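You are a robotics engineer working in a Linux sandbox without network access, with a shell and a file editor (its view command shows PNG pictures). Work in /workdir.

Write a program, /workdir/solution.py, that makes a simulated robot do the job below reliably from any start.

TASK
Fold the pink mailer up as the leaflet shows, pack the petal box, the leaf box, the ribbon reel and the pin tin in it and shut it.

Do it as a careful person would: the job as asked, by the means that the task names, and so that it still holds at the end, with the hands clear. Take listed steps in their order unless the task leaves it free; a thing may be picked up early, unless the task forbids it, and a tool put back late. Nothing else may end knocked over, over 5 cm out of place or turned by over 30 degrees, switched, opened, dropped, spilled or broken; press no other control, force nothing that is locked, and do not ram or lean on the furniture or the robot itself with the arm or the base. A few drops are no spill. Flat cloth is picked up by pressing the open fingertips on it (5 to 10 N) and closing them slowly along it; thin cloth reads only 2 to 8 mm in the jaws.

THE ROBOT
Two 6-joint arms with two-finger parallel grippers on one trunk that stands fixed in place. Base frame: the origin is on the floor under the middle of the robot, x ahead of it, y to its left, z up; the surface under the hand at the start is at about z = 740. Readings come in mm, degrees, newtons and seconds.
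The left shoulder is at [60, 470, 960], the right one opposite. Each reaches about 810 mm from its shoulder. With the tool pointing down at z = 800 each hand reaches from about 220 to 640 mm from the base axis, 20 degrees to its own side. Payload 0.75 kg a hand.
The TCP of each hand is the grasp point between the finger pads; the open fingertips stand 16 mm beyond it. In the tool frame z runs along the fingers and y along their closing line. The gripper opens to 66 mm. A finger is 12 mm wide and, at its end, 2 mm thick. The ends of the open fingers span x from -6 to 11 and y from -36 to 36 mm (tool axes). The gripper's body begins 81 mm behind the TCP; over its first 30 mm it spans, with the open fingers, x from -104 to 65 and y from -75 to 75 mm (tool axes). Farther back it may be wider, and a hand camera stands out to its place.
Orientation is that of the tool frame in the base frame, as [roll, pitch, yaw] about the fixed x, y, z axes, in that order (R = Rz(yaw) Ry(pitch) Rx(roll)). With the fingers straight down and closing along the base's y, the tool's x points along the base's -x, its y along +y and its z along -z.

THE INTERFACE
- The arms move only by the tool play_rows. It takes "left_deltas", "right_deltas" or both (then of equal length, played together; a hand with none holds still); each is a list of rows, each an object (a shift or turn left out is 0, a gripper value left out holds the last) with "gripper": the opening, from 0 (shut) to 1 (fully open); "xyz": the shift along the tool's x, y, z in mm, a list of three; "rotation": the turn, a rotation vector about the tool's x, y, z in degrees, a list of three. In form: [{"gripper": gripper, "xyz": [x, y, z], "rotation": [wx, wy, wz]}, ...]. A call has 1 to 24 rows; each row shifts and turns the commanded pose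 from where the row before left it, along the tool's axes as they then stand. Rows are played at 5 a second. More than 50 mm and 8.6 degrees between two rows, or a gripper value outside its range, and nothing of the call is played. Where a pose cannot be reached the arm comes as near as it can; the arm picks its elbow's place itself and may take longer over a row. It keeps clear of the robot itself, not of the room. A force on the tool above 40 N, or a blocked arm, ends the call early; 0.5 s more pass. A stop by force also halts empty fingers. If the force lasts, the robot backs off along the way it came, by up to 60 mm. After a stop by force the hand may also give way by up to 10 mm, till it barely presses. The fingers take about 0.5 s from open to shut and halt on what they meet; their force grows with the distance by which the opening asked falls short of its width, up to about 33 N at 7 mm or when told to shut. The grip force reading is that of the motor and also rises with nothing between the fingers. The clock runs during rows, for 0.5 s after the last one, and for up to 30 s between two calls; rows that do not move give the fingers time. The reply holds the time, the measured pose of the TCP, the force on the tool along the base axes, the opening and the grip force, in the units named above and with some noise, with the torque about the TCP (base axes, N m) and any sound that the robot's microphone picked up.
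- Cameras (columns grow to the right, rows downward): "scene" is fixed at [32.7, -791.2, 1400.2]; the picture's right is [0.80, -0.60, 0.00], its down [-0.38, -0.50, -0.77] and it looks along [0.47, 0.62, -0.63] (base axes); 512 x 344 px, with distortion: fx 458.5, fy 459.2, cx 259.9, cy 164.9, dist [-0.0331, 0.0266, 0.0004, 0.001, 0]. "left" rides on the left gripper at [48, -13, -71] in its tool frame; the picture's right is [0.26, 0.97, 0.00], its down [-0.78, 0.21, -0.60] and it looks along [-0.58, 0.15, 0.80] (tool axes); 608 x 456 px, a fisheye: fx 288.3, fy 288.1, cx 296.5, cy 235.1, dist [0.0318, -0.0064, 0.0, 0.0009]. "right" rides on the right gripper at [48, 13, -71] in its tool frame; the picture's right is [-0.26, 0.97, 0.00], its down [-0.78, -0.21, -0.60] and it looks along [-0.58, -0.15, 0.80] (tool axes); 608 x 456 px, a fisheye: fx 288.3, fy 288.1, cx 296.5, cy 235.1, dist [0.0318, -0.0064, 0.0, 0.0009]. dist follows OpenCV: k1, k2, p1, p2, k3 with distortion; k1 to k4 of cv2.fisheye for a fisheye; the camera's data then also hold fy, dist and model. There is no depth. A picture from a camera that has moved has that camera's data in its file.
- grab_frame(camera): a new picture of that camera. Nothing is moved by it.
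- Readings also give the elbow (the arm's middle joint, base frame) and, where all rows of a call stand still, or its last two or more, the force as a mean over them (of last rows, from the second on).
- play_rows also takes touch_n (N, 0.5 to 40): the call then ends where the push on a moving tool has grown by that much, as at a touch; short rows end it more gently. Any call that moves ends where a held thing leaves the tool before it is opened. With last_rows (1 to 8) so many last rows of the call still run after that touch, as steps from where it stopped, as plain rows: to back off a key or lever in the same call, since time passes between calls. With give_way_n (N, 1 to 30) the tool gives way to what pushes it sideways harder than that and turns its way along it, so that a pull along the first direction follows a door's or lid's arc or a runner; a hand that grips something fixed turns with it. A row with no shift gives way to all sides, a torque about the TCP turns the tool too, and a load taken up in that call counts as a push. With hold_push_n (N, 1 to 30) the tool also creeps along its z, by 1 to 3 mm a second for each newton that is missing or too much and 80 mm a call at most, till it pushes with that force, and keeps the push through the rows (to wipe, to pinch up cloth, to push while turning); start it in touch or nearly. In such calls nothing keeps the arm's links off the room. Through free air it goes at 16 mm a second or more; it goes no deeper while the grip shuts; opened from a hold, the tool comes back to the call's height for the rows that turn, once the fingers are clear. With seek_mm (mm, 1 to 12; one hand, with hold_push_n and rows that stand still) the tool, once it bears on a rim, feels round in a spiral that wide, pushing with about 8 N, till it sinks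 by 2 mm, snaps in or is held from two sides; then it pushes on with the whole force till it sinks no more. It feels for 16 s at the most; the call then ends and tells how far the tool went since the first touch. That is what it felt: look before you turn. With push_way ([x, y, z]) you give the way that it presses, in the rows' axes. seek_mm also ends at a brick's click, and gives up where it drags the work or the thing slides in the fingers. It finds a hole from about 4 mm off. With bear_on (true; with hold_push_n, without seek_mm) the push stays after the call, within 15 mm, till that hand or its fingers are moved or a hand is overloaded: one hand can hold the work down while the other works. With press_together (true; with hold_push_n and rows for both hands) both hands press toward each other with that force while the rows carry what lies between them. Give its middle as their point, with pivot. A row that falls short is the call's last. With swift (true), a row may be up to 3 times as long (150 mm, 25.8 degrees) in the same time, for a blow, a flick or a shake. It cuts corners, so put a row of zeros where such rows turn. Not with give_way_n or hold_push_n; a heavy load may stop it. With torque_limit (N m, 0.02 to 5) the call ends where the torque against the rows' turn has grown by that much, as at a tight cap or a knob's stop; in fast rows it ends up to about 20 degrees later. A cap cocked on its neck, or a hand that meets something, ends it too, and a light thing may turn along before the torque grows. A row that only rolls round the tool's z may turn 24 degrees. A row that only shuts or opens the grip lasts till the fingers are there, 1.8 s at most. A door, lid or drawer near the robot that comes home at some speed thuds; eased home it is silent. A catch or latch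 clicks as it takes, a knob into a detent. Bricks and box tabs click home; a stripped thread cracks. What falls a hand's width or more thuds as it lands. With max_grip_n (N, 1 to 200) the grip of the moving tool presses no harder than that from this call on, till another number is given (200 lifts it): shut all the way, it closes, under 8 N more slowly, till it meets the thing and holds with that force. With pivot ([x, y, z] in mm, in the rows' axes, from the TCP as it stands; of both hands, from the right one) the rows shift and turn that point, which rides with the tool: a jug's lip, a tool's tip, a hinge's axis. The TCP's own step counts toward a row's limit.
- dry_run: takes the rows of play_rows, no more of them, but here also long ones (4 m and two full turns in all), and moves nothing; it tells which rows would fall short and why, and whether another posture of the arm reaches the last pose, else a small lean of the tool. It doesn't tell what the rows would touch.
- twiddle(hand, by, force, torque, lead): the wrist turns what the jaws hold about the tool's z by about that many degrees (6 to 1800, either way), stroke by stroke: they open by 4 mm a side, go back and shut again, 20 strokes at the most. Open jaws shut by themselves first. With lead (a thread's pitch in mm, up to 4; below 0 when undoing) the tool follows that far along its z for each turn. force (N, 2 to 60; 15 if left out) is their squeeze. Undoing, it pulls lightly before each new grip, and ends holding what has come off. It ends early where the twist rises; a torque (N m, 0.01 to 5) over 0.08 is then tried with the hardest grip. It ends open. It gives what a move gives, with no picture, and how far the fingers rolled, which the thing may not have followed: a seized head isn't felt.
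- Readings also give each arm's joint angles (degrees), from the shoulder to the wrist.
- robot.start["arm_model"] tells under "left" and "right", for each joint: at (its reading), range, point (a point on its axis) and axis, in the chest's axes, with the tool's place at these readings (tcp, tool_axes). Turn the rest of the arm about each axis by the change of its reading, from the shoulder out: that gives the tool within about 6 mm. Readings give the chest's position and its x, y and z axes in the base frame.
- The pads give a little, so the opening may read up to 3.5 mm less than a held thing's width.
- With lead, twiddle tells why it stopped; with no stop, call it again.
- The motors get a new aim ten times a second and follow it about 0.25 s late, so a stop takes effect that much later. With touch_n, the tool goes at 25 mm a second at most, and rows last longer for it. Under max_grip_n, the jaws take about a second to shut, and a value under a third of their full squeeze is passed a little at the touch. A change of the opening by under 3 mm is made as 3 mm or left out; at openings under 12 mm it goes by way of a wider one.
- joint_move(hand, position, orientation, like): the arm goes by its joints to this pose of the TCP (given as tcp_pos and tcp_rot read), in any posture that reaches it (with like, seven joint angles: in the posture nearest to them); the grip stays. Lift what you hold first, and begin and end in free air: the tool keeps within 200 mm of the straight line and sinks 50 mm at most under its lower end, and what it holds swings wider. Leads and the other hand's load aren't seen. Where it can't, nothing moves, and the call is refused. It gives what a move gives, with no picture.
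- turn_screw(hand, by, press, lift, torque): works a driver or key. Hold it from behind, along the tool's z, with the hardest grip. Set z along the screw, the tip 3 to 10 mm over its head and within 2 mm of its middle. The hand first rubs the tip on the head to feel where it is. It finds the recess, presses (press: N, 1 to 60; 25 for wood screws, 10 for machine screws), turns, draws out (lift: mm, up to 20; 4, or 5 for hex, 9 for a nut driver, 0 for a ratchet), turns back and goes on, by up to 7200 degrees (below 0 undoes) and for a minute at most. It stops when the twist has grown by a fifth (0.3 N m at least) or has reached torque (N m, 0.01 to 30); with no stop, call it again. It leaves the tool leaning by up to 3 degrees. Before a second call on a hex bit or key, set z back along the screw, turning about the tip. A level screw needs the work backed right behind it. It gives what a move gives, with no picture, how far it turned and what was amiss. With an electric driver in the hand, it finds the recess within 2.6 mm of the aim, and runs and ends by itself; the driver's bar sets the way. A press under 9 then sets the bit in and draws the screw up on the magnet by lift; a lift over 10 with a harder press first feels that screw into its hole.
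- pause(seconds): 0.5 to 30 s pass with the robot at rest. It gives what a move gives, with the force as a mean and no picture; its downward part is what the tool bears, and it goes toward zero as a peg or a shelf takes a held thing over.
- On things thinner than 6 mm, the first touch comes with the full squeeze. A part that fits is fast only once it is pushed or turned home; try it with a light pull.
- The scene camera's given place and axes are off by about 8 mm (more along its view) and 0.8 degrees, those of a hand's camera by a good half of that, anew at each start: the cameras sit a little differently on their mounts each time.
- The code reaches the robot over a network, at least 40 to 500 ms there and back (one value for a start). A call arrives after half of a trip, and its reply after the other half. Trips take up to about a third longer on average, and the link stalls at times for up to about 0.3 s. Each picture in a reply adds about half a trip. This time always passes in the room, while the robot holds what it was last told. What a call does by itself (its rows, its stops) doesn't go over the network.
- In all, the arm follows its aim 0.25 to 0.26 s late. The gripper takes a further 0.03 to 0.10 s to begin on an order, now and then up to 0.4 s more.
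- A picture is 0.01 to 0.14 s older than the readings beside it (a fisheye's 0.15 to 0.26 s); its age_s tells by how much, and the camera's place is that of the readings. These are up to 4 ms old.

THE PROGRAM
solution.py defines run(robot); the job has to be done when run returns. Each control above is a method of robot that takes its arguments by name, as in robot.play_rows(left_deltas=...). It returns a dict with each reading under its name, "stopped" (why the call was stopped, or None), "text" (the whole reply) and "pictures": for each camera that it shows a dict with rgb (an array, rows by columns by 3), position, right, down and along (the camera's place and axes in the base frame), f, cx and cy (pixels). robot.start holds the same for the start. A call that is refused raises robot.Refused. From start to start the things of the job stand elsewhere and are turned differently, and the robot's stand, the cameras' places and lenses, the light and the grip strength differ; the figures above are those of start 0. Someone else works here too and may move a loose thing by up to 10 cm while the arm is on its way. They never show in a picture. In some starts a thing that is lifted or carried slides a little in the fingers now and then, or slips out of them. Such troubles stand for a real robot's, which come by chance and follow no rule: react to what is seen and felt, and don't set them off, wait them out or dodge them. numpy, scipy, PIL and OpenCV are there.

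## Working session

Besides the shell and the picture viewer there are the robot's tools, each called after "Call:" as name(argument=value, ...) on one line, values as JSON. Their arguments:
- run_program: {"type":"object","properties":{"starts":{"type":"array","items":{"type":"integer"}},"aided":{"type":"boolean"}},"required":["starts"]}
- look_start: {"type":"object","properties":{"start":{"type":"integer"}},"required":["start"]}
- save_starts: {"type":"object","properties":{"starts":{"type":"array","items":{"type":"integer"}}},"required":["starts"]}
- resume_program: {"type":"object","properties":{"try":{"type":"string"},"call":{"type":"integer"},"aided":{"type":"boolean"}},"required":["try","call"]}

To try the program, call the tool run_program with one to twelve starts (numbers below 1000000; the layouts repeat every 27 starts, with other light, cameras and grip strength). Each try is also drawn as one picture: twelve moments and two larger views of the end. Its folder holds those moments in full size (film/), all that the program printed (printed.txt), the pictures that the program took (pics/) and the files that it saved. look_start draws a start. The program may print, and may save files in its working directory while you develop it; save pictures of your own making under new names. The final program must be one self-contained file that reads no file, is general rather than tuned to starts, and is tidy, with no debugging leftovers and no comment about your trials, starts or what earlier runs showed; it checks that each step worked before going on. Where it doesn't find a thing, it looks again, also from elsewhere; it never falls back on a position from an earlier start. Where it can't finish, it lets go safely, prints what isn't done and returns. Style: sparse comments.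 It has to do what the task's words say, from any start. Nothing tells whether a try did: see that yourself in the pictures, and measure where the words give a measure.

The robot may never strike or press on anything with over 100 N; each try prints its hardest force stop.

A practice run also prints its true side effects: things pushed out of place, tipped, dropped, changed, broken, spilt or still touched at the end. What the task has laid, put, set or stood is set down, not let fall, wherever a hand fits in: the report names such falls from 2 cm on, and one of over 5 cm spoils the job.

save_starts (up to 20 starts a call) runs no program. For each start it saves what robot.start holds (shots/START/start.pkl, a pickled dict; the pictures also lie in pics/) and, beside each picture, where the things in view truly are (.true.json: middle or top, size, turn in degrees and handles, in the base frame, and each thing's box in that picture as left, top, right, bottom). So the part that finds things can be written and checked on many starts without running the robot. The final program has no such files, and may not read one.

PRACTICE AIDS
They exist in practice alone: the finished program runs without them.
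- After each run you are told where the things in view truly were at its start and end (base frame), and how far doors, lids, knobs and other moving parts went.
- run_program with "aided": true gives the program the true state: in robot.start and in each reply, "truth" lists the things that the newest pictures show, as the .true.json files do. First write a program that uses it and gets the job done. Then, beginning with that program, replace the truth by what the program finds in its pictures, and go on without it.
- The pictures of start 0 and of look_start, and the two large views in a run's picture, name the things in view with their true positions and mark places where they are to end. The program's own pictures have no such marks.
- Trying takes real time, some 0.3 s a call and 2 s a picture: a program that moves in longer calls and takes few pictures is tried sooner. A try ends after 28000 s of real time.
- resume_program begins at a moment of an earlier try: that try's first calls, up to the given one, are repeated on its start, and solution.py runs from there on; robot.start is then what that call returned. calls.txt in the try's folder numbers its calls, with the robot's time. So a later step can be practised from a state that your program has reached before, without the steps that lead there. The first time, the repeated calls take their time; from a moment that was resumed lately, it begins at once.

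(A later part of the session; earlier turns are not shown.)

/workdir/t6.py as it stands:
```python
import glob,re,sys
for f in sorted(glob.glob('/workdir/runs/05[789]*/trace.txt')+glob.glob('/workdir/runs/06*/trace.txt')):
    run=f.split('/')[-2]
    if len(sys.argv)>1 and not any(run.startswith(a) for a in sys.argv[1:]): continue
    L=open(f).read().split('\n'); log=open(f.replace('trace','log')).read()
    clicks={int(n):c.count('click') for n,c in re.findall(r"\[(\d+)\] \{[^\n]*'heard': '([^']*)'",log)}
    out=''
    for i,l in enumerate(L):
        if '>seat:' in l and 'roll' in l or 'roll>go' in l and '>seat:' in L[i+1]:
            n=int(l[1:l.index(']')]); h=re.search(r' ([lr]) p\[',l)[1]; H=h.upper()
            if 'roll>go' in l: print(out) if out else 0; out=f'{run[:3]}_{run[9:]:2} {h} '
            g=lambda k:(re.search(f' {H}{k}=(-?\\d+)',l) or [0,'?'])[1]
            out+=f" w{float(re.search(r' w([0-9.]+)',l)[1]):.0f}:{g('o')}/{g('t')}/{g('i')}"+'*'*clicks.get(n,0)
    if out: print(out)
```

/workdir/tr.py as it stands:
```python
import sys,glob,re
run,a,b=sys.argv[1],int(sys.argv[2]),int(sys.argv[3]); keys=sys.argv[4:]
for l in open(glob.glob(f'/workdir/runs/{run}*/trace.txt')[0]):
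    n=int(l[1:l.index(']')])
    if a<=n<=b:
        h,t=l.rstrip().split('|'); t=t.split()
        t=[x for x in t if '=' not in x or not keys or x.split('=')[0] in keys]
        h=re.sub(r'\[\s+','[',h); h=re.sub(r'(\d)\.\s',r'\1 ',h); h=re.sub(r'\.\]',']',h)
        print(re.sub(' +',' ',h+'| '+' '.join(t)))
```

Call:
run_program(starts=[8,19,15,26,1,6,17,20], aided=true)

```text
start 8: the program ran to its end; ended at 1603 s after 741 calls; force stops 0; side effects: none; picture: runs/060_start8/film.png
truly, at the start (base frame, mm): pink mailer middle [327.0, 92.0, 741.0], turned -95.0 degrees; petal box middle [394.0, 425.0, 749.0], turned 168.0 degrees; pink mailer inside top [331.0, 92.0, 743.0], turned -95.0 degrees; leaf box middle [285.0, -286.0, 748.0], turned -173.0 degrees; ribbon reel middle [276.0, 339.0, 749.0], turned 147.0 degrees; pin tin middle [360.0, -179.0, 748.0], turned 54.0 degrees; pink mailer right wall top middle [314.0, -52.0, 741.0], turned to 0.0 degrees (shut 90.0, open 0.0); pink mailer right outer wall middle [316.0, -22.0, 741.0], turned to -0.0 degrees (shut 90.0, open 0.0); pink mailer right back ear middle [396.0, -23.0, 741.0], turned to 0.0 degrees (shut 90.0, open 0.0); pink mailer right inner wall middle [311.0, -81.0, 741.0], turned to 0.0 degrees (shut 90.0, open 0.0); pink mailer right front ear middle [238.0, -9.0, 741.0], turned to -0.0 degrees (shut 90.0, open 0.0); pink mailer right lid wing middle [479.0, -18.0, 741.0], turned to 0.0 degrees (shut 90.0, open 0.0); pink mailer back wall middle [407.0, 85.0, 741.0], turned to -0.0 degrees (shut 90.0, open 0.0); pink mailer front wall middle [246.0, 100.0, 741.0], turned to 0.0 degrees (shut 90.0, open 0.0); pink mailer lid middle [486.0, 78.0, 741.0],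 turned to -0.0 degrees (shut 90.0, open 0.0); pink mailer tuck flap middle [562.0, 72.0, 741.0], turned to -0.0 degrees (shut 90.0, open 0.0)
truly, at the end (base frame, mm): pink mailer middle [337.0, 6.0, 741.0], turned -109.0 degrees; pink mailer inside top [341.0, 5.0, 743.0], turned -109.0 degrees; pink mailer left wall top middle [364.0, 87.0, 795.0], turned to 83.9 degrees (shut 90.0, open 0.0); pink mailer right wall top middle [310.0, -74.0, 795.0], turned to 81.9 degrees (shut 90.0, open 0.0); pink mailer left outer wall middle [365.0, 90.0, 768.0], turned to 89.5 degrees (shut 90.0, open 0.0); pink mailer left inner wall middle [363.0, 84.0, 769.0], turned to 95.2 degrees (shut 90.0, open 0.0); pink mailer right outer wall middle [309.0, -78.0, 768.0], turned to 89.5 degrees (shut 90.0, open 0.0); pink mailer left lid wing middle [361.0, 75.0, 773.0], turned to 102.2 degrees (shut 90.0, open 0.0); pink mailer right inner wall middle [311.0, -71.0, 769.0], turned to 97.2 degrees (shut 90.0, open 0.0); pink mailer right lid wing middle [314.0, -63.0, 773.0], turned to 103.2 degrees (shut 90.0, open 0.0); pink mailer front wall middle [285.0, 24.0, 768.0], turned to 89.1 degrees (shut 90.0, open 0.0); pink mailer tuck flap middle [288.0, 23.0, 767.0], turned to 88.0 degrees (shut 90.0, open 0.0); pink mailer lid middle [338.0, 6.0, 792.0], turned to 91.5 degrees (shut 90.0, open 0.0); pink mailer back wall middle [388.0, -11.0, 768.0], turned to 91.0 degrees (shut 90.0, open 0.0)
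truly, parts that move: pink mailer right wall top turns from 90 (shut) to 0 (open) degrees: 0 at the start, 0 to 95 on the way, 81.9 at the end; pink mailer right outer wall turns from 90 (shut) to 0 (open) degrees: -0 at the start, -0 to 90.9 on the way, 89.5 at the end; pink mailer right back ear turns from 90 (shut) to 0 (open) degrees: 0 at the start, -21.2 to 172 on the way, 89.5 at the end; pink mailer right inner wall turns from 90 (shut) to 0 (open) degrees: 0 at the start, 0 to 110.7 on the way, 97.2 at the end; pink mailer right front ear turns from 90 (shut) to 0 (open) degrees: -0 at the start, -49.9 to 172 on the way, 89.5 at the end; pink mailer right lid wing turns from 90 (shut) to 0 (open) degrees: 0 at the start, -0.4 to 172 on the way, 103.2 at the end; pink mailer back wall turns from 90 (shut) to 0 (open) degrees: -0 at the start, -0 to 151 on the way, 91 at the end; pink mailer front wall turns from 90 (shut) to 0 (open) degrees: 0 at the start, 0 to 152.1 on the way, 89.1 at the end
While trying to fold the right wing: the mailer has been moved.
While trying to fold the right wing: the mailer has been moved.
While trying to tuck in the flap: the mailer has been moved.
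While trying to tuck in the flap: the mailer has been moved.
DONE
repeats {'turn the blank': 2, 'lift the flap': 2, 'raise the back wall': 2, 'fold the right wing': 3, 'tuck in the flap': 3} clicks 4

start 19: the program ran to its end; ended at 765 s after 352 calls; force stops 0; side effects: none; picture: runs/060_start19/film.png
truly, at the start (base frame, mm): pink mailer middle [363.0, -73.0, 741.0], turned -99.0 degrees; petal box middle [522.0, 129.0, 749.0], turned -27.0 degrees; pink mailer inside top [367.0, -73.0, 743.0], turned -99.0 degrees; leaf box middle [300.0, -395.0, 748.0], turned 107.0 degrees; ribbon reel middle [355.0, 196.0, 749.0], turned -174.0 degrees; pin tin middle [520.0, -291.0, 748.0], turned -179.0 degrees; pink mailer left outer wall middle [381.0, 41.0, 741.0], turned to -0.0 degrees (shut 90.0, open 0.0); pink mailer left wall top middle [385.0, 70.0, 741.0], turned to 0.0 degrees (shut 90.0, open 0.0); pink mailer left front ear middle [301.0, 47.0, 741.0], turned to -0.0 degrees (shut 90.0, open 0.0); pink mailer left inner wall middle [389.0, 99.0, 741.0], turned to 0.0 degrees (shut 90.0, open 0.0); pink mailer left back ear middle [458.0, 23.0, 741.0], turned to 0.0 degrees (shut 90.0, open 0.0); pink mailer front wall middle [284.0, -61.0, 741.0], turned to 0.0 degrees (shut 90.0, open 0.0); pink mailer right inner wall middle [337.0, -245.0, 741.0], turned to 0.0 degrees (shut 90.0, open 0.0); pink mailer right wall top middle [342.0, -216.0, 741.0], turned to 0.0 degrees (shut 90.0, open 0.0); pink mailer right outer wall middle [346.0, -187.0, 741.0], turned to -0.0 degrees (shut 90.0, open 0.0); pink mailer right back ear middle [426.0, -192.0, 741.0], turned to 0.0 degrees (shut 90.0, open 0.0)
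truly, at the end (base frame, mm): pink mailer middle [348.0, 0.0, 782.0], turned -79.0 degrees; petal box middle [503.0, 307.0, 749.0], turned -27.0 degrees; pink mailer inside top [352.0, 1.0, 780.0], turned -79.0 degrees; leaf box middle [300.0, -395.0, 748.0], turned 107.0 degrees; ribbon reel middle [344.0, 334.0, 749.0], turned -174.0 degrees; pink mailer left wall top middle [358.0, 125.0, 811.0], turned to 53.4 degrees (shut 90.0, open 0.0); pink mailer left inner wall middle [370.0, 101.0, 817.0], turned to 62.9 degrees (shut 90.0, open 0.0); pink mailer left outer wall middle [344.0, 106.0, 796.0], turned to 50.5 degrees (shut 90.0, open 0.0); pink mailer right front ear middle [362.0, -84.0, 822.0], turned to 89.7 degrees (shut 90.0, open 0.0); pink mailer left front ear middle [331.0, 83.0, 822.0], turned to 89.4 degrees (shut 90.0, open 0.0); pink mailer right outer wall middle [384.0, -83.0, 800.0], turned to 89.5 degrees (shut 90.0, open 0.0); pink mailer right wall top middle [403.0, -76.0, 817.0], turned to 81.9 degrees (shut 90.0, open 0.0); pink mailer right inner wall middle [383.0, -76.0, 800.0], turned to 97.2 degrees (shut 90.0, open 0.0); pink mailer left back ear middle [371.0, 91.0, 775.0], turned to 89.4 degrees (shut 90.0, open 0.0); pink mailer left lid wing middle [457.0, 118.0, 761.0], turned to -0.5 degrees (shut 90.0, open 0.0); pink mailer front wall middle [332.0, -3.0, 841.0], turned to 89.3 degrees (shut 90.0, open 0.0)
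truly, parts that move: pink mailer left outer wall turns from 90 (shut) to 0 (open) degrees: -0 at the start, -0 to 90.9 on the way, 50.5 at the end; pink mailer left wall top turns from 90 (shut) to 0 (open) degrees: 0 at the start, 0 to 99 on the way, 53.4 at the end; pink mailer left front ear turns from 90 (shut) to 0 (open) degrees: -0 at the start, -43.4 to 172 on the way, 89.4 at the end; pink mailer left inner wall turns from 90 (shut) to 0 (open) degrees: 0 at the start, 0 to 110.8 on the way, 62.9 at the end; pink mailer left back ear turns from 90 (shut) to 0 (open) degrees: 0 at the start, -40.2 to 172 on the way, 89.4 at the end; pink mailer front wall turns from 90 (shut) to 0 (open) degrees: 0 at the start, 0 to 150.4 on the way, 89.3 at the end; pink mailer right inner wall turns from 90 (shut) to 0 (open) degrees: 0 at the start, 0 to 110.2 on the way, 97.2 at the end; pink mailer right wall top turns from 90 (shut) to 0 (open) degrees: 0 at the start, 0 to 95.1 on the way, 81.9 at the end
While trying to lock the left wall: the mailer is not to be seen where it should be.
FAIL Failed('the mailer is not to be seen where it should be') run:2472 build_sides:2035 work_through:1339 _attempt_:2449 attempt:1325 _look_:2430 look:1311
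repeats {} clicks 2

start 15: the program ran to its end; ended at 1292 s after 651 calls; force stops 0; side effects: none; picture: runs/060_start15/film.png
truly, at the start (base frame, mm): pink mailer middle [304.0, -33.0, 741.0], turned -86.0 degrees; petal box middle [293.0, 276.0, 749.0], turned -67.0 degrees; pink mailer inside top [308.0, -33.0, 743.0], turned -86.0 degrees; leaf box middle [377.0, -339.0, 748.0], turned -178.0 degrees; ribbon reel middle [421.0, 385.0, 749.0], turned 13.0 degrees; pin tin middle [266.0, -319.0, 748.0], turned 66.0 degrees; pink mailer right back ear middle [390.0, -137.0, 741.0], turned to 0.0 degrees (shut 90.0, open 0.0); pink mailer right wall top middle [313.0, -178.0, 741.0], turned to 0.0 degrees (shut 90.0, open 0.0); pink mailer right outer wall middle [311.0, -148.0, 741.0], turned to -0.0 degrees (shut 90.0, open 0.0); pink mailer right inner wall middle [315.0, -207.0, 741.0], turned to 0.0 degrees (shut 90.0, open 0.0); pink mailer right lid wing middle [471.0, -120.0, 741.0], turned to 0.0 degrees (shut 90.0, open 0.0); pink mailer back wall middle [385.0, -28.0, 741.0], turned to -0.0 degrees (shut 90.0, open 0.0); pink mailer right front ear middle [231.0, -147.0, 741.0], turned to -0.0 degrees (shut 90.0, open 0.0); pink mailer lid middle [464.0, -24.0, 741.0], turned to -0.0 degrees (shut 90.0, open 0.0); pink mailer left wall top middle [295.0, 111.0, 741.0], turned to 0.0 degrees (shut 90.0, open 0.0); pink mailer left outer wall middle [297.0, 81.0, 741.0], turned to -0.0 degrees (shut 90.0, open 0.0)
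truly, at the end (base frame, mm): pink mailer middle [331.0, 13.0, 741.0], turned -108.0 degrees; pink mailer inside top [335.0, 11.0, 743.0], turned -108.0 degrees; pink mailer left wall top middle [358.0, 94.0, 795.0], turned to 81.0 degrees (shut 90.0, open 0.0); pink mailer left outer wall middle [359.0, 97.0, 768.0], turned to 89.5 degrees (shut 90.0, open 0.0); pink mailer left inner wall middle [357.0, 90.0, 770.0], turned to 98.1 degrees (shut 90.0, open 0.0); pink mailer right wall top middle [305.0, -68.0, 795.0], turned to 82.2 degrees (shut 90.0, open 0.0); pink mailer right outer wall middle [303.0, -71.0, 768.0], turned to 89.5 degrees (shut 90.0, open 0.0); pink mailer right inner wall middle [306.0, -65.0, 769.0], turned to 97.0 degrees (shut 90.0, open 0.0); pink mailer right lid wing middle [309.0, -56.0, 773.0], turned to 103.2 degrees (shut 90.0, open 0.0); pink mailer front wall middle [279.0, 30.0, 768.0], turned to 89.2 degrees (shut 90.0, open 0.0); pink mailer tuck flap middle [282.0, 29.0, 767.0], turned to 88.0 degrees (shut 90.0, open 0.0); pink mailer lid middle [332.0, 12.0, 792.0], turned to 91.5 degrees (shut 90.0, open 0.0); pink mailer back wall middle [383.0, -4.0, 768.0], turned to 91.0 degrees (shut 90.0, open 0.0)
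truly, parts that move: pink mailer right back ear turns from 90 (shut) to 0 (open) degrees: 0 at the start, -40.4 to 172 on the way, 89.5 at the end; pink mailer right wall top turns from 90 (shut) to 0 (open) degrees: 0 at the start, 0 to 99 on the way, 82.2 at the end; pink mailer right outer wall turns from 90 (shut) to 0 (open) degrees: -0 at the start, -0 to 90.9 on the way, 89.5 at the end; pink mailer right inner wall turns from 90 (shut) to 0 (open) degrees: 0 at the start, 0 to 104.3 on the way, 97 at the end; pink mailer right lid wing turns from 90 (shut) to 0 (open) degrees: 0 at the start, -0.4 to 172 on the way, 103.2 at the end; pink mailer back wall turns from 90 (shut) to 0 (open) degrees: -0 at the start, -0 to 151.1 on the way, 91 at the end; pink mailer right front ear turns from 90 (shut) to 0 (open) degrees: -0 at the start, -49.3 to 172 on the way, 89.6 at the end; pink mailer lid turns from 90 (shut) to 0 (open) degrees: -0 at the start, -99.9 to 91.5 on the way, 91.5 at the end
While trying to fold the right wing: the mailer has been moved.
While trying to fold the right wing: the mailer has been moved.
While trying to tuck in the flap: the mailer has been moved.
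While trying to tuck in the flap: the mailer has been moved.
DONE
repeats {'turn the blank': 2, 'fold the right wing': 3, 'tuck in the flap': 3} clicks 4

start 26: the program ran to its end; ended at 1360 s after 683 calls; force stops 0; side effects: none; picture: runs/060_start26/film.png
truly, at the start (base frame, mm): pink mailer middle [342.0, 70.0, 741.0], turned -76.0 degrees; petal box middle [435.0, 311.0, 749.0], turned -14.0 degrees; pink mailer inside top [346.0, 71.0, 743.0], turned -76.0 degrees; leaf box middle [441.0, -219.0, 748.0], turned 53.0 degrees; ribbon reel middle [389.0, 420.0, 749.0], turned -150.0 degrees; pin tin middle [303.0, -183.0, 748.0], turned 138.0 degrees; pink mailer left inner wall middle [299.0, 239.0, 741.0], turned to 0.0 degrees (shut 90.0, open 0.0); pink mailer left wall top middle [307.0, 210.0, 741.0], turned to 0.0 degrees (shut 90.0, open 0.0); pink mailer left back ear middle [393.0, 195.0, 741.0], turned to 0.0 degrees (shut 90.0, open 0.0); pink mailer right front ear middle [292.0, -55.0, 741.0], turned to -0.0 degrees (shut 90.0, open 0.0); pink mailer left outer wall middle [314.0, 181.0, 741.0], turned to -0.0 degrees (shut 90.0, open 0.0); pink mailer right outer wall middle [370.0, -42.0, 741.0], turned to -0.0 degrees (shut 90.0, open 0.0); pink mailer right wall top middle [378.0, -71.0, 741.0], turned to 0.0 degrees (shut 90.0, open 0.0); pink mailer right inner wall middle [385.0, -99.0, 741.0], turned to 0.0 degrees (shut 90.0, open 0.0); pink mailer left lid wing middle [475.0, 203.0, 741.0], turned to 0.0 degrees (shut 90.0, open 0.0); pink mailer front wall middle [264.0, 50.0, 741.0], turned to 0.0 degrees (shut 90.0, open 0.0)
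truly, at the end (base frame, mm): pink mailer middle [340.0, 80.0, 741.0], turned -97.0 degrees; pink mailer inside top [344.0, 80.0, 743.0], turned -97.0 degrees; pink mailer left wall top middle [351.0, 165.0, 795.0], turned to 82.9 degrees (shut 90.0, open 0.0); pink mailer left outer wall middle [351.0, 168.0, 768.0], turned to 89.5 degrees (shut 90.0, open 0.0); pink mailer left lid wing middle [349.0, 153.0, 773.0], turned to 102.0 degrees (shut 90.0, open 0.0); pink mailer left back ear middle [381.0, 161.0, 766.0], turned to 89.5 degrees (shut 90.0, open 0.0); pink mailer lid middle [340.0, 80.0, 792.0], turned to 91.5 degrees (shut 90.0, open 0.0); pink mailer front wall middle [285.0, 87.0, 768.0], turned to 89.2 degrees (shut 90.0, open 0.0); pink mailer tuck flap middle [288.0, 87.0, 767.0], turned to 88.0 degrees (shut 90.0, open 0.0); pink mailer back wall middle [393.0, 73.0, 768.0], turned to 91.0 degrees (shut 90.0, open 0.0); pink mailer right wall top middle [329.0, -4.0, 795.0], turned to 82.1 degrees (shut 90.0, open 0.0); pink mailer right lid wing middle [331.0, 8.0, 773.0], turned to 103.1 degrees (shut 90.0, open 0.0); pink mailer right outer wall middle [329.0, -8.0, 768.0], turned to 89.5 degrees (shut 90.0, open 0.0); pink mailer right inner wall middle [330.0, -1.0, 769.0], turned to 97.1 degrees (shut 90.0, open 0.0); leaflet middle [711.0, 215.0, 873.0], turned -78.0 degrees
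truly, parts that move: pink mailer left inner wall turns from 90 (shut) to 0 (open) degrees: 0 at the start, 0 to 107.6 on the way, 96.2 at the end; pink mailer left wall top turns from 90 (shut) to 0 (open) degrees: 0 at the start, 0 to 96 on the way, 82.9 at the end; pink mailer left back ear turns from 90 (shut) to 0 (open) degrees: 0 at the start, -21.1 to 172 on the way, 89.5 at the end; pink mailer right front ear turns from 90 (shut) to 0 (open) degrees: -0 at the start, -44.5 to 172 on the way, 89.5 at the end; pink mailer left outer wall turns from 90 (shut) to 0 (open) degrees: -0 at the start, -0 to 90.9 on the way, 89.5 at the end; pink mailer right outer wall turns from 90 (shut) to 0 (open) degrees: -0 at the start, -0 to 90.9 on the way, 89.5 at the end; pink mailer right wall top turns from 90 (shut) to 0 (open) degrees: 0 at the start, 0 to 99 on the way, 82.1 at the end; pink mailer right inner wall turns from 90 (shut) to 0 (open) degrees: 0 at the start, 0 to 108.7 on the way, 97.1 at the end
While trying to fold the right wing: the mailer has been moved.
While trying to fold the right wing: the mailer has been moved.
DONE
repeats {'fold the right wing': 3, 'tuck in the flap': 2} clicks 4

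start 1: the program ran to its end; ended at 1315 s after 628 calls; force stops 0; side effects: none; picture: runs/060_start1/film.png
truly, at the start (base frame, mm): pink mailer middle [311.0, 99.0, 741.0], turned -90.0 degrees; petal box middle [299.0, 422.0, 749.0], turned -175.0 degrees; pink mailer inside top [315.0, 99.0, 743.0], turned -90.0 degrees; leaf box middle [364.0, -193.0, 748.0], turned -98.0 degrees; ribbon reel middle [408.0, 320.0, 749.0], turned -88.0 degrees; pin tin middle [568.0, -139.0, 748.0], turned 53.0 degrees; pink mailer right outer wall middle [311.0, -16.0, 741.0], turned to -0.0 degrees (shut 90.0, open 0.0); pink mailer right back ear middle [391.0, -10.0, 741.0], turned to 0.0 degrees (shut 90.0, open 0.0); pink mailer right wall top middle [311.0, -46.0, 741.0], turned to 0.0 degrees (shut 90.0, open 0.0); pink mailer left back ear middle [391.0, 207.0, 741.0], turned to 0.0 degrees (shut 90.0, open 0.0); pink mailer right inner wall middle [311.0, -75.0, 741.0], turned to 0.0 degrees (shut 90.0, open 0.0); pink mailer left inner wall middle [311.0, 273.0, 741.0], turned to 0.0 degrees (shut 90.0, open 0.0); pink mailer left wall top middle [311.0, 244.0, 741.0], turned to 0.0 degrees (shut 90.0, open 0.0); pink mailer left outer wall middle [311.0, 214.0, 741.0], turned to -0.0 degrees (shut 90.0, open 0.0); pink mailer left lid wing middle [472.0, 195.0, 741.0], turned to 0.0 degrees (shut 90.0, open 0.0); pink mailer right front ear middle [231.0, -10.0, 741.0], turned to -0.0 degrees (shut 90.0, open 0.0)
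truly, at the end (base frame, mm): pink mailer inside top [356.0, 3.0, 743.0], turned -101.0 degrees; pink mailer left wall top middle [368.0, 87.0, 795.0], turned to 81.5 degrees (shut 90.0, open 0.0); pink mailer right wall top middle [335.0, -80.0, 795.0], turned to 84.7 degrees (shut 90.0, open 0.0); pink mailer left outer wall middle [369.0, 90.0, 768.0], turned to 89.5 degrees (shut 90.0, open 0.0); pink mailer left inner wall middle [367.0, 83.0, 770.0], turned to 97.7 degrees (shut 90.0, open 0.0); pink mailer right outer wall middle [335.0, -84.0, 768.0], turned to 89.5 degrees (shut 90.0, open 0.0); pink mailer right inner wall middle [336.0, -77.0, 769.0], turned to 94.4 degrees (shut 90.0, open 0.0); pink mailer right lid wing middle [338.0, -68.0, 773.0], turned to 103.3 degrees (shut 90.0, open 0.0); pink mailer lid middle [352.0, 3.0, 792.0], turned to 91.5 degrees (shut 90.0, open 0.0); pink mailer front wall middle [298.0, 14.0, 768.0], turned to 89.2 degrees (shut 90.0, open 0.0); pink mailer tuck flap middle [301.0, 13.0, 767.0], turned to 88.0 degrees (shut 90.0, open 0.0); pink mailer back wall middle [405.0, -7.0, 768.0], turned to 91.0 degrees (shut 90.0, open 0.0)
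truly, parts that move: pink mailer right outer wall turns from 90 (shut) to 0 (open) degrees: -0 at the start, -0 to 90.9 on the way, 89.5 at the end; pink mailer right back ear turns from 90 (shut) to 0 (open) degrees: 0 at the start, -40.2 to 172 on the way, 89.5 at the end; pink mailer right wall top turns from 90 (shut) to 0 (open) degrees: 0 at the start, 0 to 98.9 on the way, 84.7 at the end; pink mailer left back ear turns from 90 (shut) to 0 (open) degrees: 0 at the start, -20.9 to 170.9 on the way, 89.5 at the end; pink mailer right inner wall turns from 90 (shut) to 0 (open) degrees: 0 at the start, 0 to 106.4 on the way, 94.4 at the end; pink mailer left inner wall turns from 90 (shut) to 0 (open) degrees: 0 at the start, 0 to 109.9 on the way, 97.7 at the end; pink mailer left wall top turns from 90 (shut) to 0 (open) degrees: 0 at the start, 0 to 93.1 on the way, 81.5 at the end; pink mailer left outer wall turns from 90 (shut) to 0 (open) degrees: -0 at the start, -0 to 90.9 on the way, 89.5 at the end
While trying to fold the right wing: the mailer has been moved.
While trying to fold the right wing: the mailer has been moved.
DONE
repeats {'turn the blank': 2, 'fold the right wing': 3} clicks 4

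start 6: the program ran to its end; ended at 1393 s after 684 calls; force stops 0; side effects: none; picture: runs/060_start6/film.png
truly, at the start (base frame, mm): pink mailer middle [375.0, 146.0, 741.0], turned -94.0 degrees; petal box middle [492.0, 360.0, 749.0], turned -52.0 degrees; pink mailer inside top [379.0, 146.0, 743.0], turned -94.0 degrees; leaf box middle [373.0, -172.0, 748.0], turned -88.0 degrees; ribbon reel middle [671.0, 315.0, 749.0], turned 136.0 degrees; pin tin middle [545.0, -89.0, 748.0], turned 61.0 degrees; pink mailer right inner wall middle [363.0, -27.0, 741.0], turned to 0.0 degrees (shut 90.0, open 0.0); pink mailer left inner wall middle [388.0, 320.0, 741.0], turned to 0.0 degrees (shut 90.0, open 0.0); pink mailer right wall top middle [365.0, 2.0, 741.0], turned to 0.0 degrees (shut 90.0, open 0.0); pink mailer left wall top middle [386.0, 291.0, 741.0], turned to 0.0 degrees (shut 90.0, open 0.0); pink mailer right outer wall middle [367.0, 32.0, 741.0], turned to -0.0 degrees (shut 90.0, open 0.0); pink mailer left back ear middle [463.0, 249.0, 741.0], turned to 0.0 degrees (shut 90.0, open 0.0); pink mailer left outer wall middle [384.0, 261.0, 741.0], turned to -0.0 degrees (shut 90.0, open 0.0); pink mailer right front ear middle [288.0, 44.0, 741.0], turned to -0.0 degrees (shut 90.0, open 0.0); pink mailer right back ear middle [447.0, 32.0, 741.0], turned to 0.0 degrees (shut 90.0, open 0.0); pink mailer left lid wing middle [543.0, 231.0, 741.0], turned to 0.0 degrees (shut 90.0, open 0.0)
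truly, at the end (base frame, mm): pink mailer inside top [344.0, 2.0, 743.0], turned -105.0 degrees; pink mailer right wall top middle [319.0, -80.0, 795.0], turned to 83.7 degrees (shut 90.0, open 0.0); pink mailer left wall top middle [362.0, 85.0, 795.0], turned to 82.2 degrees (shut 90.0, open 0.0); pink mailer right outer wall middle [318.0, -83.0, 768.0], turned to 89.5 degrees (shut 90.0, open 0.0); pink mailer right inner wall middle [319.0, -76.0, 769.0], turned to 95.5 degrees (shut 90.0, open 0.0); pink mailer left outer wall middle [363.0, 88.0, 768.0], turned to 89.5 degrees (shut 90.0, open 0.0); pink mailer right lid wing middle [322.0, -68.0, 773.0], turned to 103.2 degrees (shut 90.0, open 0.0); pink mailer left inner wall middle [361.0, 81.0, 769.0], turned to 97.0 degrees (shut 90.0, open 0.0); pink mailer front wall middle [287.0, 17.0, 768.0], turned to 89.1 degrees (shut 90.0, open 0.0); pink mailer lid middle [341.0, 2.0, 792.0], turned to 91.5 degrees (shut 90.0, open 0.0); pink mailer tuck flap middle [290.0, 16.0, 767.0], turned to 88.0 degrees (shut 90.0, open 0.0); pink mailer back wall middle [393.0, -11.0, 768.0], turned to 91.0 degrees (shut 90.0, open 0.0)
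truly, parts that move: pink mailer right inner wall turns from 90 (shut) to 0 (open) degrees: 0 at the start, 0 to 111 on the way, 95.5 at the end; pink mailer left inner wall turns from 90 (shut) to 0 (open) degrees: 0 at the start, 0 to 106.4 on the way, 97 at the end; pink mailer right wall top turns from 90 (shut) to 0 (open) degrees: 0 at the start, 0 to 97 on the way, 83.7 at the end; pink mailer left wall top turns from 90 (shut) to 0 (open) degrees: 0 at the start, 0 to 99 on the way, 82.2 at the end; pink mailer right outer wall turns from 90 (shut) to 0 (open) degrees: -0 at the start, -0 to 90.9 on the way, 89.5 at the end; pink mailer left back ear turns from 90 (shut) to 0 (open) degrees: 0 at the start, -40.5 to 172 on the way, 89.6 at the end; pink mailer left outer wall turns from 90 (shut) to 0 (open) degrees: -0 at the start, -0 to 90.9 on the way, 89.5 at the end; pink mailer right front ear turns from 90 (shut) to 0 (open) degrees: -0 at the start, -48.4 to 172 on the way, 89.7 at the end
While trying to tuck in the flap: the mailer has been moved.
DONE
repeats {'lift the flap': 2, 'tuck in the flap': 2} clicks 4

start 17: the program ran to its end; ended at 1505 s after 732 calls; force stops 0; side effects: none; picture: runs/060_start17/film.png
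truly, at the start (base frame, mm): pink mailer middle [313.0, 48.0, 741.0], turned -88.0 degrees; petal box middle [377.0, 341.0, 749.0], turned -130.0 degrees; pink mailer inside top [317.0, 48.0, 743.0], turned -88.0 degrees; leaf box middle [284.0, -254.0, 748.0], turned -111.0 degrees; ribbon reel middle [543.0, 245.0, 749.0], turned -92.0 degrees; pin tin middle [466.0, -199.0, 748.0], turned -123.0 degrees; pink mailer left inner wall middle [307.0, 222.0, 741.0], turned to 0.0 degrees (shut 90.0, open 0.0); pink mailer left wall top middle [308.0, 193.0, 741.0], turned to 0.0 degrees (shut 90.0, open 0.0); pink mailer left outer wall middle [309.0, 163.0, 741.0], turned to -0.0 degrees (shut 90.0, open 0.0); pink mailer left back ear middle [389.0, 160.0, 741.0], turned to 0.0 degrees (shut 90.0, open 0.0); pink mailer right wall top middle [318.0, -96.0, 741.0], turned to 0.0 degrees (shut 90.0, open 0.0); pink mailer right inner wall middle [319.0, -126.0, 741.0], turned to 0.0 degrees (shut 90.0, open 0.0); pink mailer right front ear middle [237.0, -63.0, 741.0], turned to -0.0 degrees (shut 90.0, open 0.0); pink mailer right outer wall middle [317.0, -67.0, 741.0], turned to -0.0 degrees (shut 90.0, open 0.0); pink mailer left front ear middle [230.0, 154.0, 741.0], turned to -0.0 degrees (shut 90.0, open 0.0); pink mailer left lid wing middle [471.0, 150.0, 741.0], turned to 0.0 degrees (shut 90.0, open 0.0)
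truly, at the end (base frame, mm): pink mailer middle [336.0, 12.0, 741.0], turned -109.0 degrees; pink mailer inside top [339.0, 10.0, 743.0], turned -109.0 degrees; pink mailer left wall top middle [363.0, 92.0, 795.0], turned to 81.7 degrees (shut 90.0, open 0.0); pink mailer left outer wall middle [364.0, 95.0, 768.0], turned to 89.5 degrees (shut 90.0, open 0.0); pink mailer left inner wall middle [362.0, 89.0, 769.0], turned to 97.4 degrees (shut 90.0, open 0.0); pink mailer right wall top middle [308.0, -69.0, 795.0], turned to 80.6 degrees (shut 90.0, open 0.0); pink mailer right outer wall middle [307.0, -72.0, 768.0], turned to 89.5 degrees (shut 90.0, open 0.0); pink mailer right inner wall middle [309.0, -65.0, 770.0], turned to 98.5 degrees (shut 90.0, open 0.0); pink mailer right lid wing middle [313.0, -57.0, 773.0], turned to 103.2 degrees (shut 90.0, open 0.0); pink mailer front wall middle [284.0, 29.0, 768.0], turned to 89.2 degrees (shut 90.0, open 0.0); pink mailer tuck flap middle [287.0, 28.0, 767.0], turned to 88.0 degrees (shut 90.0, open 0.0); pink mailer lid middle [336.0, 11.0, 792.0], turned to 91.5 degrees (shut 90.0, open 0.0); pink mailer back wall middle [387.0, -6.0, 768.0], turned to 91.0 degrees (shut 90.0, open 0.0)
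truly, parts that move: pink mailer left inner wall turns from 90 (shut) to 0 (open) degrees: 0 at the start, 0 to 103.5 on the way, 97.4 at the end; pink mailer left wall top turns from 90 (shut) to 0 (open) degrees: 0 at the start, 0 to 92 on the way, 81.7 at the end; pink mailer left outer wall turns from 90 (shut) to 0 (open) degrees: -0 at the start, -0 to 90.9 on the way, 89.5 at the end; pink mailer left back ear turns from 90 (shut) to 0 (open) degrees: 0 at the start, -21 to 172 on the way, 89.5 at the end; pink mailer right wall top turns from 90 (shut) to 0 (open) degrees: 0 at the start, 0 to 99 on the way, 80.6 at the end; pink mailer right inner wall turns from 90 (shut) to 0 (open) degrees: 0 at the start, 0 to 111.1 on the way, 98.5 at the end; pink mailer right front ear turns from 90 (shut) to 0 (open) degrees: -0 at the start, -59.3 to 172 on the way, 89.5 at the end; pink mailer right outer wall turns from 90 (shut) to 0 (open) degrees: -0 at the start, -0 to 90.9 on the way, 89.5 at the end
While trying to fold the right wing: the mailer has been moved.
While trying to fold the right wing: the mailer has been moved.
While trying to tuck in the flap: the mailer has been moved.
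While trying to tuck in the flap: the mailer has been moved.
DONE
repeats {'turn the blank': 2, 'fold the right wing': 3, 'tuck in the flap': 3} clicks 4

start 20: the program ran to its end; ended at 1385 s after 682 calls; force stops 0; side effects: none; picture: runs/060_start20/film.png
truly, at the start (base frame, mm): pink mailer middle [371.0, -45.0, 741.0], turned 39.0 degrees; petal box middle [433.0, 196.0, 749.0], turned -58.0 degrees; pink mailer inside top [369.0, -42.0, 743.0], turned 39.0 degrees; leaf box middle [450.0, -308.0, 748.0], turned 148.0 degrees; ribbon reel middle [389.0, 376.0, 749.0], turned 19.0 degrees; pin tin middle [341.0, -269.0, 748.0], turned 115.0 degrees; pink mailer right lid wing middle [343.0, 141.0, 741.0], turned to 0.0 degrees (shut 90.0, open 0.0); pink mailer left front ear middle [338.0, -176.0, 741.0], turned to -0.0 degrees (shut 90.0, open 0.0); pink mailer lid middle [270.0, 79.0, 741.0], turned to -0.0 degrees (shut 90.0, open 0.0); pink mailer right back ear middle [405.0, 85.0, 741.0], turned to 0.0 degrees (shut 90.0, open 0.0); pink mailer back wall middle [320.0, 17.0, 741.0], turned to -0.0 degrees (shut 90.0, open 0.0); pink mailer tuck flap middle [222.0, 137.0, 741.0], turned to -0.0 degrees (shut 90.0, open 0.0); pink mailer front wall middle [423.0, -108.0, 741.0], turned to 0.0 degrees (shut 90.0, open 0.0); pink mailer left outer wall middle [283.0, -118.0, 741.0], turned to -0.0 degrees (shut 90.0, open 0.0); pink mailer left wall top middle [260.0, -137.0, 741.0], turned to 0.0 degrees (shut 90.0, open 0.0); pink mailer left inner wall middle [237.0, -156.0, 741.0], turned to 0.0 degrees (shut 90.0, open 0.0)
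truly, at the end (base frame, mm): pink mailer middle [333.0, 8.0, 741.0], turned -106.0 degrees; pink mailer inside top [336.0, 7.0, 743.0], turned -106.0 degrees; pink mailer left wall top middle [356.0, 90.0, 795.0], turned to 83.0 degrees (shut 90.0, open 0.0); pink mailer right wall top middle [309.0, -74.0, 795.0], turned to 81.6 degrees (shut 90.0, open 0.0); pink mailer left outer wall middle [357.0, 93.0, 768.0], turned to 89.5 degrees (shut 90.0, open 0.0); pink mailer left inner wall middle [355.0, 86.0, 769.0], turned to 96.2 degrees (shut 90.0, open 0.0); pink mailer right outer wall middle [308.0, -77.0, 768.0], turned to 89.5 degrees (shut 90.0, open 0.0); pink mailer right inner wall middle [310.0, -70.0, 769.0], turned to 97.6 degrees (shut 90.0, open 0.0); pink mailer right lid wing middle [313.0, -62.0, 773.0], turned to 103.2 degrees (shut 90.0, open 0.0); pink mailer front wall middle [280.0, 23.0, 768.0], turned to 89.2 degrees (shut 90.0, open 0.0); pink mailer tuck flap middle [283.0, 22.0, 767.0], turned to 88.0 degrees (shut 90.0, open 0.0); pink mailer lid middle [333.0, 8.0, 792.0], turned to 91.5 degrees (shut 90.0, open 0.0); pink mailer back wall middle [385.0, -7.0, 768.0], turned to 91.0 degrees (shut 90.0, open 0.0)
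truly, parts that move: pink mailer right lid wing turns from 90 (shut) to 0 (open) degrees: 0 at the start, 0 to 172 on the way, 103.2 at the end; pink mailer left front ear turns from 90 (shut) to 0 (open) degrees: -0 at the start, -50.7 to 172 on the way, 89.5 at the end; pink mailer lid turns from 90 (shut) to 0 (open) degrees: -0 at the start, -102.3 to 91.5 on the way, 91.5 at the end; pink mailer right back ear turns from 90 (shut) to 0 (open) degrees: 0 at the start, -63.1 to 172 on the way, 89.5 at the end; pink mailer back wall turns from 90 (shut) to 0 (open) degrees: -0 at the start, -0 to 156.9 on the way, 91 at the end; pink mailer tuck flap turns from 90 (shut) to 0 (open) degrees: -0 at the start, -0.5 to 117.2 on the way, 88 at the end; pink mailer front wall turns from 90 (shut) to 0 (open) degrees: 0 at the start, 0 to 152.4 on the way, 89.2 at the end; pink mailer left outer wall turns from 90 (shut) to 0 (open) degrees: -0 at the start, -0 to 90.8 on the way, 89.5 at the end
While trying to fold the right wing: the mailer has been moved.
While trying to fold the right wing: the mailer has been moved.
While trying to tuck in the flap: the mailer has been moved.
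While trying to tuck in the flap: the mailer has been moved.
DONE
repeats {'turn the blank': 2, 'fold the right wing': 3, 'tuck in the flap': 3} clicks 4
```

```bash
cd /workdir; python3 lg.py 060_start19 200 999; python3 tr.py 060_start19 285 345 Lo Lt Li B L | cut -c1-175; python3 t6.py 060
```

```text
 [211] 419s steady r [0.8] M 364,-0 -90 (+1.7 -3.2 -1.2) Rfe=-22 Rbe=-21
 [221] 450s fold_ear r [0.7] M 363,-1 -91 (+1.2 -3.6 -0.6) B=75 Lbe=-21 Rbe=102
[221] 450s fold in the right front ear
 [230] 479s fold_ear r [0.77] M 362,-2 -92 (+1.0 -3.7 -0.8) Rfe=103
[230] 479s bring the back wall upright
 [240] 496s trim_back r [0.77] M 361,-2 -92 (+0.8 -3.3 -0.4) B=85 Rbe=91
[240] 496s lock the right wall
 [255] {'heard': 'click, click'}
 [261] 538s seat r [0.69] M 364,-1 -91 (+0.6 -2.6 -1.0) Lfe=-23(-18)~ Rfe=90 Ro=89 Rt=81 Ri=98
[267] 550s fold in the left back ear
 [277] 570s steady l [0.68] M 364,-2 -91 (+1.1 -3.8 -1.0) Lfe=-18
 [287] 600s fold_ear l [0.68] M 364,-2 -91 (+0.5 -4.2 -0.3) Lbe=102
[287] 600s fold in the left front ear
 [296] 629s fold_ear l [0.67] M 363,-3 -90 (+0.9 -3.7 -0.2) Lfe=102
[296] 629s lock the left wall
 [334] 710s seat l [0.0, 0.19, 0.02, 0.07, 0.01, 0.06, 0.01, 0.08, 0.02, 0.08, 0.02, 0.11, 0.02, 0.04] M 363,-3 -90 (+14.9 -2.7 -11.2 z41 t49) Lfe=90 Lbe=90 Lo=90(50)~ Lt=81(53) Li=98(63)
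While trying to lock the left wall: the mailer is not to be seen where it should be.
 [350] 758s attempt l [0.17, 0.15, 0.09, 0.03, 0.05, 0.06, 0.08, 0.04, 0.08, 0.08, 0.12, 0.11, 0.05, 0.04] M 363,-3 -90 (+14.9 -2.7 -11.2 z41 t49) 
FAIL Failed('the mailer is not to be seen where it should be') run:2472 build_sides:2035 work_through:1339 _attempt_:2449 attempt:1325 _look_:2430 look:1311
[352] 765s real 1096s cpu 38 M348,0,782 -79 t49 Lfe=89 Lbe=89 Lo=50 Lt=53 Li=63 Rfe=90 Rbe=90 Ro=90 Rt=82 Ri=97
[285] attempt>fold_ear:1924 l p[-65.4 19.6 71.6] e[-0.4 -0.2 -1.4] F[0 0 -5] w0.0 | M364,2,742 -91 t0 B=88
[286] look>swing:1223 l p[-129 -27.1 136.6] e[0.6 0.2 1.6] F[5 5 -1] w66.0 | M364,2,742 -91 t0 B=88 L=-53
[288] travel>swing:1223 l p[-150.8 -83.9 58.3] e[-1.2 -0.4 -2 ] F[1 1 2] w0.0 | M364,2,741 -91 t0 B=88
[289] fold_ear>approach:1237 l p[-120.9 -84.6 21.4] e[-0.9 -1.1 -1.1] F[-2 -3 3] w0.0 | M364,2,742 -91 t0 B=88
[291] attempt>fold_ear:1921 l p[-43.1 -47 15.2] e[4.3 -6.2 2.2] F[-9 -4 3] w0.0 | M362,2,741 -90 t0 B=88
[293] attempt>fold_ear:1923 l p[-65.3 -19.3 11.8] e[-0.3 0.5 -1.2] F[7 7 -3] w0.0 | M362,1,741 -90 t0 B=88
[294] attempt>fold_ear:1924 l p[-66.3 -19.5 71.3] e[-1.3 0.4 -1.7] F[-1 -1 -3] w0.0 | M362,1,741 -90 t0 B=88
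[295] look>swing:1223 l p[-127.7 -27.3 136.7] e[1.6 0.6 1.7] F[5 5 -1] w65.6 | M362,1,741 -90 t0 B=88 L=-53
[297] travel>swing:1223 l p[-224 -0.8 39.4] e[-0.7 -0.8 -2 ] F[1 2 3] w0.0 | M362,1,741 -90 t0 B=88
[298] roll>approach:1237 l p[-218.9 -1.4 4.7] e[-0.6 -1.4 0.3] F[-2 -3 4] w0.0 | M362,1,741 -90 t0 B=88
[299] lock>roll:1960 r p[84.2 -2.3 22.4] e[1.1 -1.9 -1 ] F[1 -1 5] w8.4 | M362,1,741 -90 t0 B=88
[300] lock>roll:1961 r p[85 -1.8 45.4] e[1.9 -1.5 -3 ] F[-7 6 -4] w8.4 | M362,2,769 -90 t3 B=88
[301] lock>roll:1962 l p[-181.6 1 22.4] e[-3.3 1 -1 ] F[-1 2 -5] w0.0 | M364,-2,769 -89 t3 B=88 Lo=7 Lt=4 Li=4
[302] lock>roll:1963 r p[86.8 -0.8 22.4] e[3.7 -0.4 -1 ] F[7 -5 4] w8.4 | M363,-1,744 -90 t1 B=88 Lo=15 Lt=8 Li=7
[303] lock>roll:1964 r p[86.3 -0.5 22 ] e[3.2 -0.2 -1.4] F[7 -4 14] w8.4 | M363,0,743 -90 t1 B=88 Lo=16 Lt=9 Li=8
[304] roll>go:1955 l p[-109.4 -0.7 93.4] e[2.7 -0.7 3.1] F[-5 -5 2] w0.0 | M364,0,743 -90 t1 B=88 Lo=72 Lt=7 Li=6
[305] roll>go:1955 l p[-85.1 -1.1 83.2] e[2.6 -1.1 2.4] F[-6 -4 3] w19.6 | M364,0,742 -90 t0 Lo=91 Lt=11 Li=9
[306] roll>go:1955 l p[-64.7 -1.8 42.3] e[2.6 -1.8 0.9] F[-9 -6 2] w48.4 | M364,0,741 -90 t0 Lo=91 Lt=96 Li=11
[307] roll>go:1955 l p[-76.2 1.4 24.8] e[1.1 1.4 3.4] F[8 4 1] w24.8 | M364,-1,741 -90 t0 B=89 Lo=91 Lt=99 Li=53
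[308] roll>go:1955 l p[-80 1.3 24.7] e[4.2 1.3 3.3] F[8 6 -2] w18.4 | M364,0,741 -90 t0 B=89 Lo=89 Lt=92 Li=70
[309] lock>seat:1982 l p[-80.5 1.2 24.8] e[3.7 1.2 3.4] F[9 5 3] w17.6 | M364,0,741 -90 t0 B=89 Lo=89 Lt=89 Li=74
[310] seat>let_go:1257 r p[85.6 -0.2 22.1] e[2.5 0.1 -1.3] F[5 -3 1] w8.4 | M364,0,741 -90 t0 B=89 Lo=89 Lt=89 Li=74
[311] seat>let_go:1259 r p[83.4 1.5 21.9] e[0.3 1.9 -1.5] F[-2 2 1] w30.4 | M364,0,741 -90 t0 B=89 Lo=89 Lt=89 Li=74
[312] seat>let_go:1261 r p[85.1 -0 81 ] e[1.9 0.3 -2.4] F[0 -0 -4] w30.4 | M364,1,741 -90 t0 B=89 Lo=89 Lt=89 Li=74
[313] park>swing:1223 r p[370.3 -49.8 211.6] e[2.9 1.6 1.6] F[-3 5 1] w30.4 | M364,1,741 -90 t0 B=89 L=-53 Lo=89 Lt=89 Li=74
[314] lock>seat:1989 l p[-82.5 1.2 24 ] e[1.7 1.2 3.6] F[-7 -4 12] w20.4 | M364,2,741 -90 t0 B=89 L=-53 Lo=91 Lt=83 Li=80
[315] lock>seat:1989 l p[-82.1 1.7 23 ] e[2.1 1.7 2.6] F[-9 -5 12] w13.2 | M365,-5,741 -90 t0 B=89 L=-53 Lo=90 Lt=70 Li=110
[316] lock>seat:1989 l p[-82.4 1.7 22.3] e[1.8 1.7 1.9] F[-7 -3 11] w15.2 | M365,-5,741 -90 t0 B=89 L=-53 Lo=90 Lt=79 Li=102
[317] lock>seat:1990 l p[-83.2 -0.5 21.5] e[1 -0.5 0.1] F[7 4 4] w8.4 | M362,-2,742 -90 t0 B=89 L=-53 Lo=90 Lt=70 Li=110
[318] seat>let_go:1257 l p[-83.9 -1 21.8] e[0.3 -1 0.4] F[6 4 -3] w8.4 | M362,-1,742 -90 t0 B=89 L=-53 Lo=90 Lt=69 Li=111
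[319] seat>let_go:1259 l p[-83.9 -1.1 22.2] e[0.3 -1.1 0.8] F[6 4 -3] w30.4 | M362,6,742 -90 t0 B=89 L=-53 Lo=87 Lt=68 Li=85
[320] seat>let_go:1261 l p[-84.9 -0.7 79.4] e[-0.7 -0.7 -2 ] F[-1 -1 -4] w30.4 | M351,15,776 -91 t23 B=89 L=-54 Lo=86 Lt=64 Li=78
[321] look>swing:1223 l p[-129.2 -25.2 136.3] e[0.7 0.4 1.3] F[5 5 -1] w66.0 | M348,0,782 -79 t49 B=89 L=-54 Lo=50 Lt=53 Li=63
[323] look>swing:1223 l p[-139.2 -0.4 109.8] e[0.8 0.1 -0.2] F[0 1 2] w66.0 | M348,0,782 -79 t49 B=89 L=-54 Lo=50 Lt=53 Li=63
[325] look>swing:1223 l p[-118.8 -90.9 132.2] e[0.9 -0.4 2.2] F[4 5 -2] w66.0 | M348,0,782 -79 t49 B=89 Lo=50 Lt=53 Li=63
[327] look>swing:1223 l p[-60.3 -60.2 159.9] e[-0.6 0 -0.1] F[-6 -4 -1] w66.0 | M348,0,782 -79 t49 B=89 Lo=50 Lt=53 Li=63
[329] look>swing:1223 l p[-198.9 -11.7 151.8] e[1 -0.9 1.8] F[3 5 -1] w66.0 | M348,0,782 -79 t49 B=89 L=-54 Lo=50 Lt=53 Li=63
[331] look>swing:1223 l p[-168.5 -70.6 193.3] e[1.2 0.1 3.3] F[4 5 -0] w66.0 | M348,0,782 -79 t49 B=89 L=-54 Lo=50 Lt=53 Li=63
[333] look>swing:1223 l p[-99.4 -60.9 229.5] e[0.3 -0.5 -0.5] F[-6 -4 -3] w66.0 | M348,0,782 -79 t49 B=89 Lo=50 Lt=53 Li=63
[335] park>swing:1223 l p[-371.4 -54.8 212.7] e[1.1 -0.5 2.7] F[2 4 -0] w66.0 | M348,0,782 -79 t49 Lo=50 Lt=53 Li=63
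[336] park>swing:1223 r p[369.7 -51.5 211.8] e[2.2 -0 1.8] F[-1 3 1] w30.4 | M348,0,782 -79 t49 Lo=50 Lt=53 Li=63
[337] look>swing:1223 l p[-130 -27.2 134.6] e[-0.1 -1.7 -0.4] F[-4 -5 1] w66.0 | M348,0,782 -79 t49 B=89 L=-54 Lo=50 Lt=53 Li=63
[339] look>swing:1223 l p[-139.3 -1.3 110.2] e[0.7 -0.8 0.2] F[-0 -0 2] w66.0 | M348,0,782 -79 t49 B=89 L=-54 Lo=50 Lt=53 Li=63
[341] look>swing:1223 l p[-118.8 -90.9 133.6] e[0.9 -0.5 3.6] F[3 3 -2] w66.0 | M348,0,782 -79 t49 B=89 Lo=50 Lt=53 Li=63
[343] look>swing:1223 l p[-59.5 -61.2 160.6] e[0.3 -1 0.6] F[-6 -5 -0] w66.0 | M348,0,782 -79 t49 B=89 Lo=50 Lt=53 Li=63
[345] look>swing:1223 l p[-198.2 -10.9 152.7] e[1.8 -0.1 2.7] F[3 5 -0] w66.0 | M348,0,782 -79 t49 B=89 L=-54 Lo=50 Lt=53 Li=63
060_1  l  w17:89/86/79
060_1  r  w17:89/87/77
060_15 l  w9:90/70/110
060_15 r  w17:89/83/84
060_17 l  w11:90/76/103
060_17 r  w13:89/72/101
060_19 r  w18:89/87/77
060_19 l  w18:89/92/70
060_20 l  w11:90/70/108
060_20 r  w12:90/78/101
060_26 l  w12:90/70/108
060_26 r  w16:89/83/83
060_6  r  w13:89/72/101
060_6  l  w11:90/71/106
060_8  r  w13:89/73/100
060_8  l  w16:89/86/79
```

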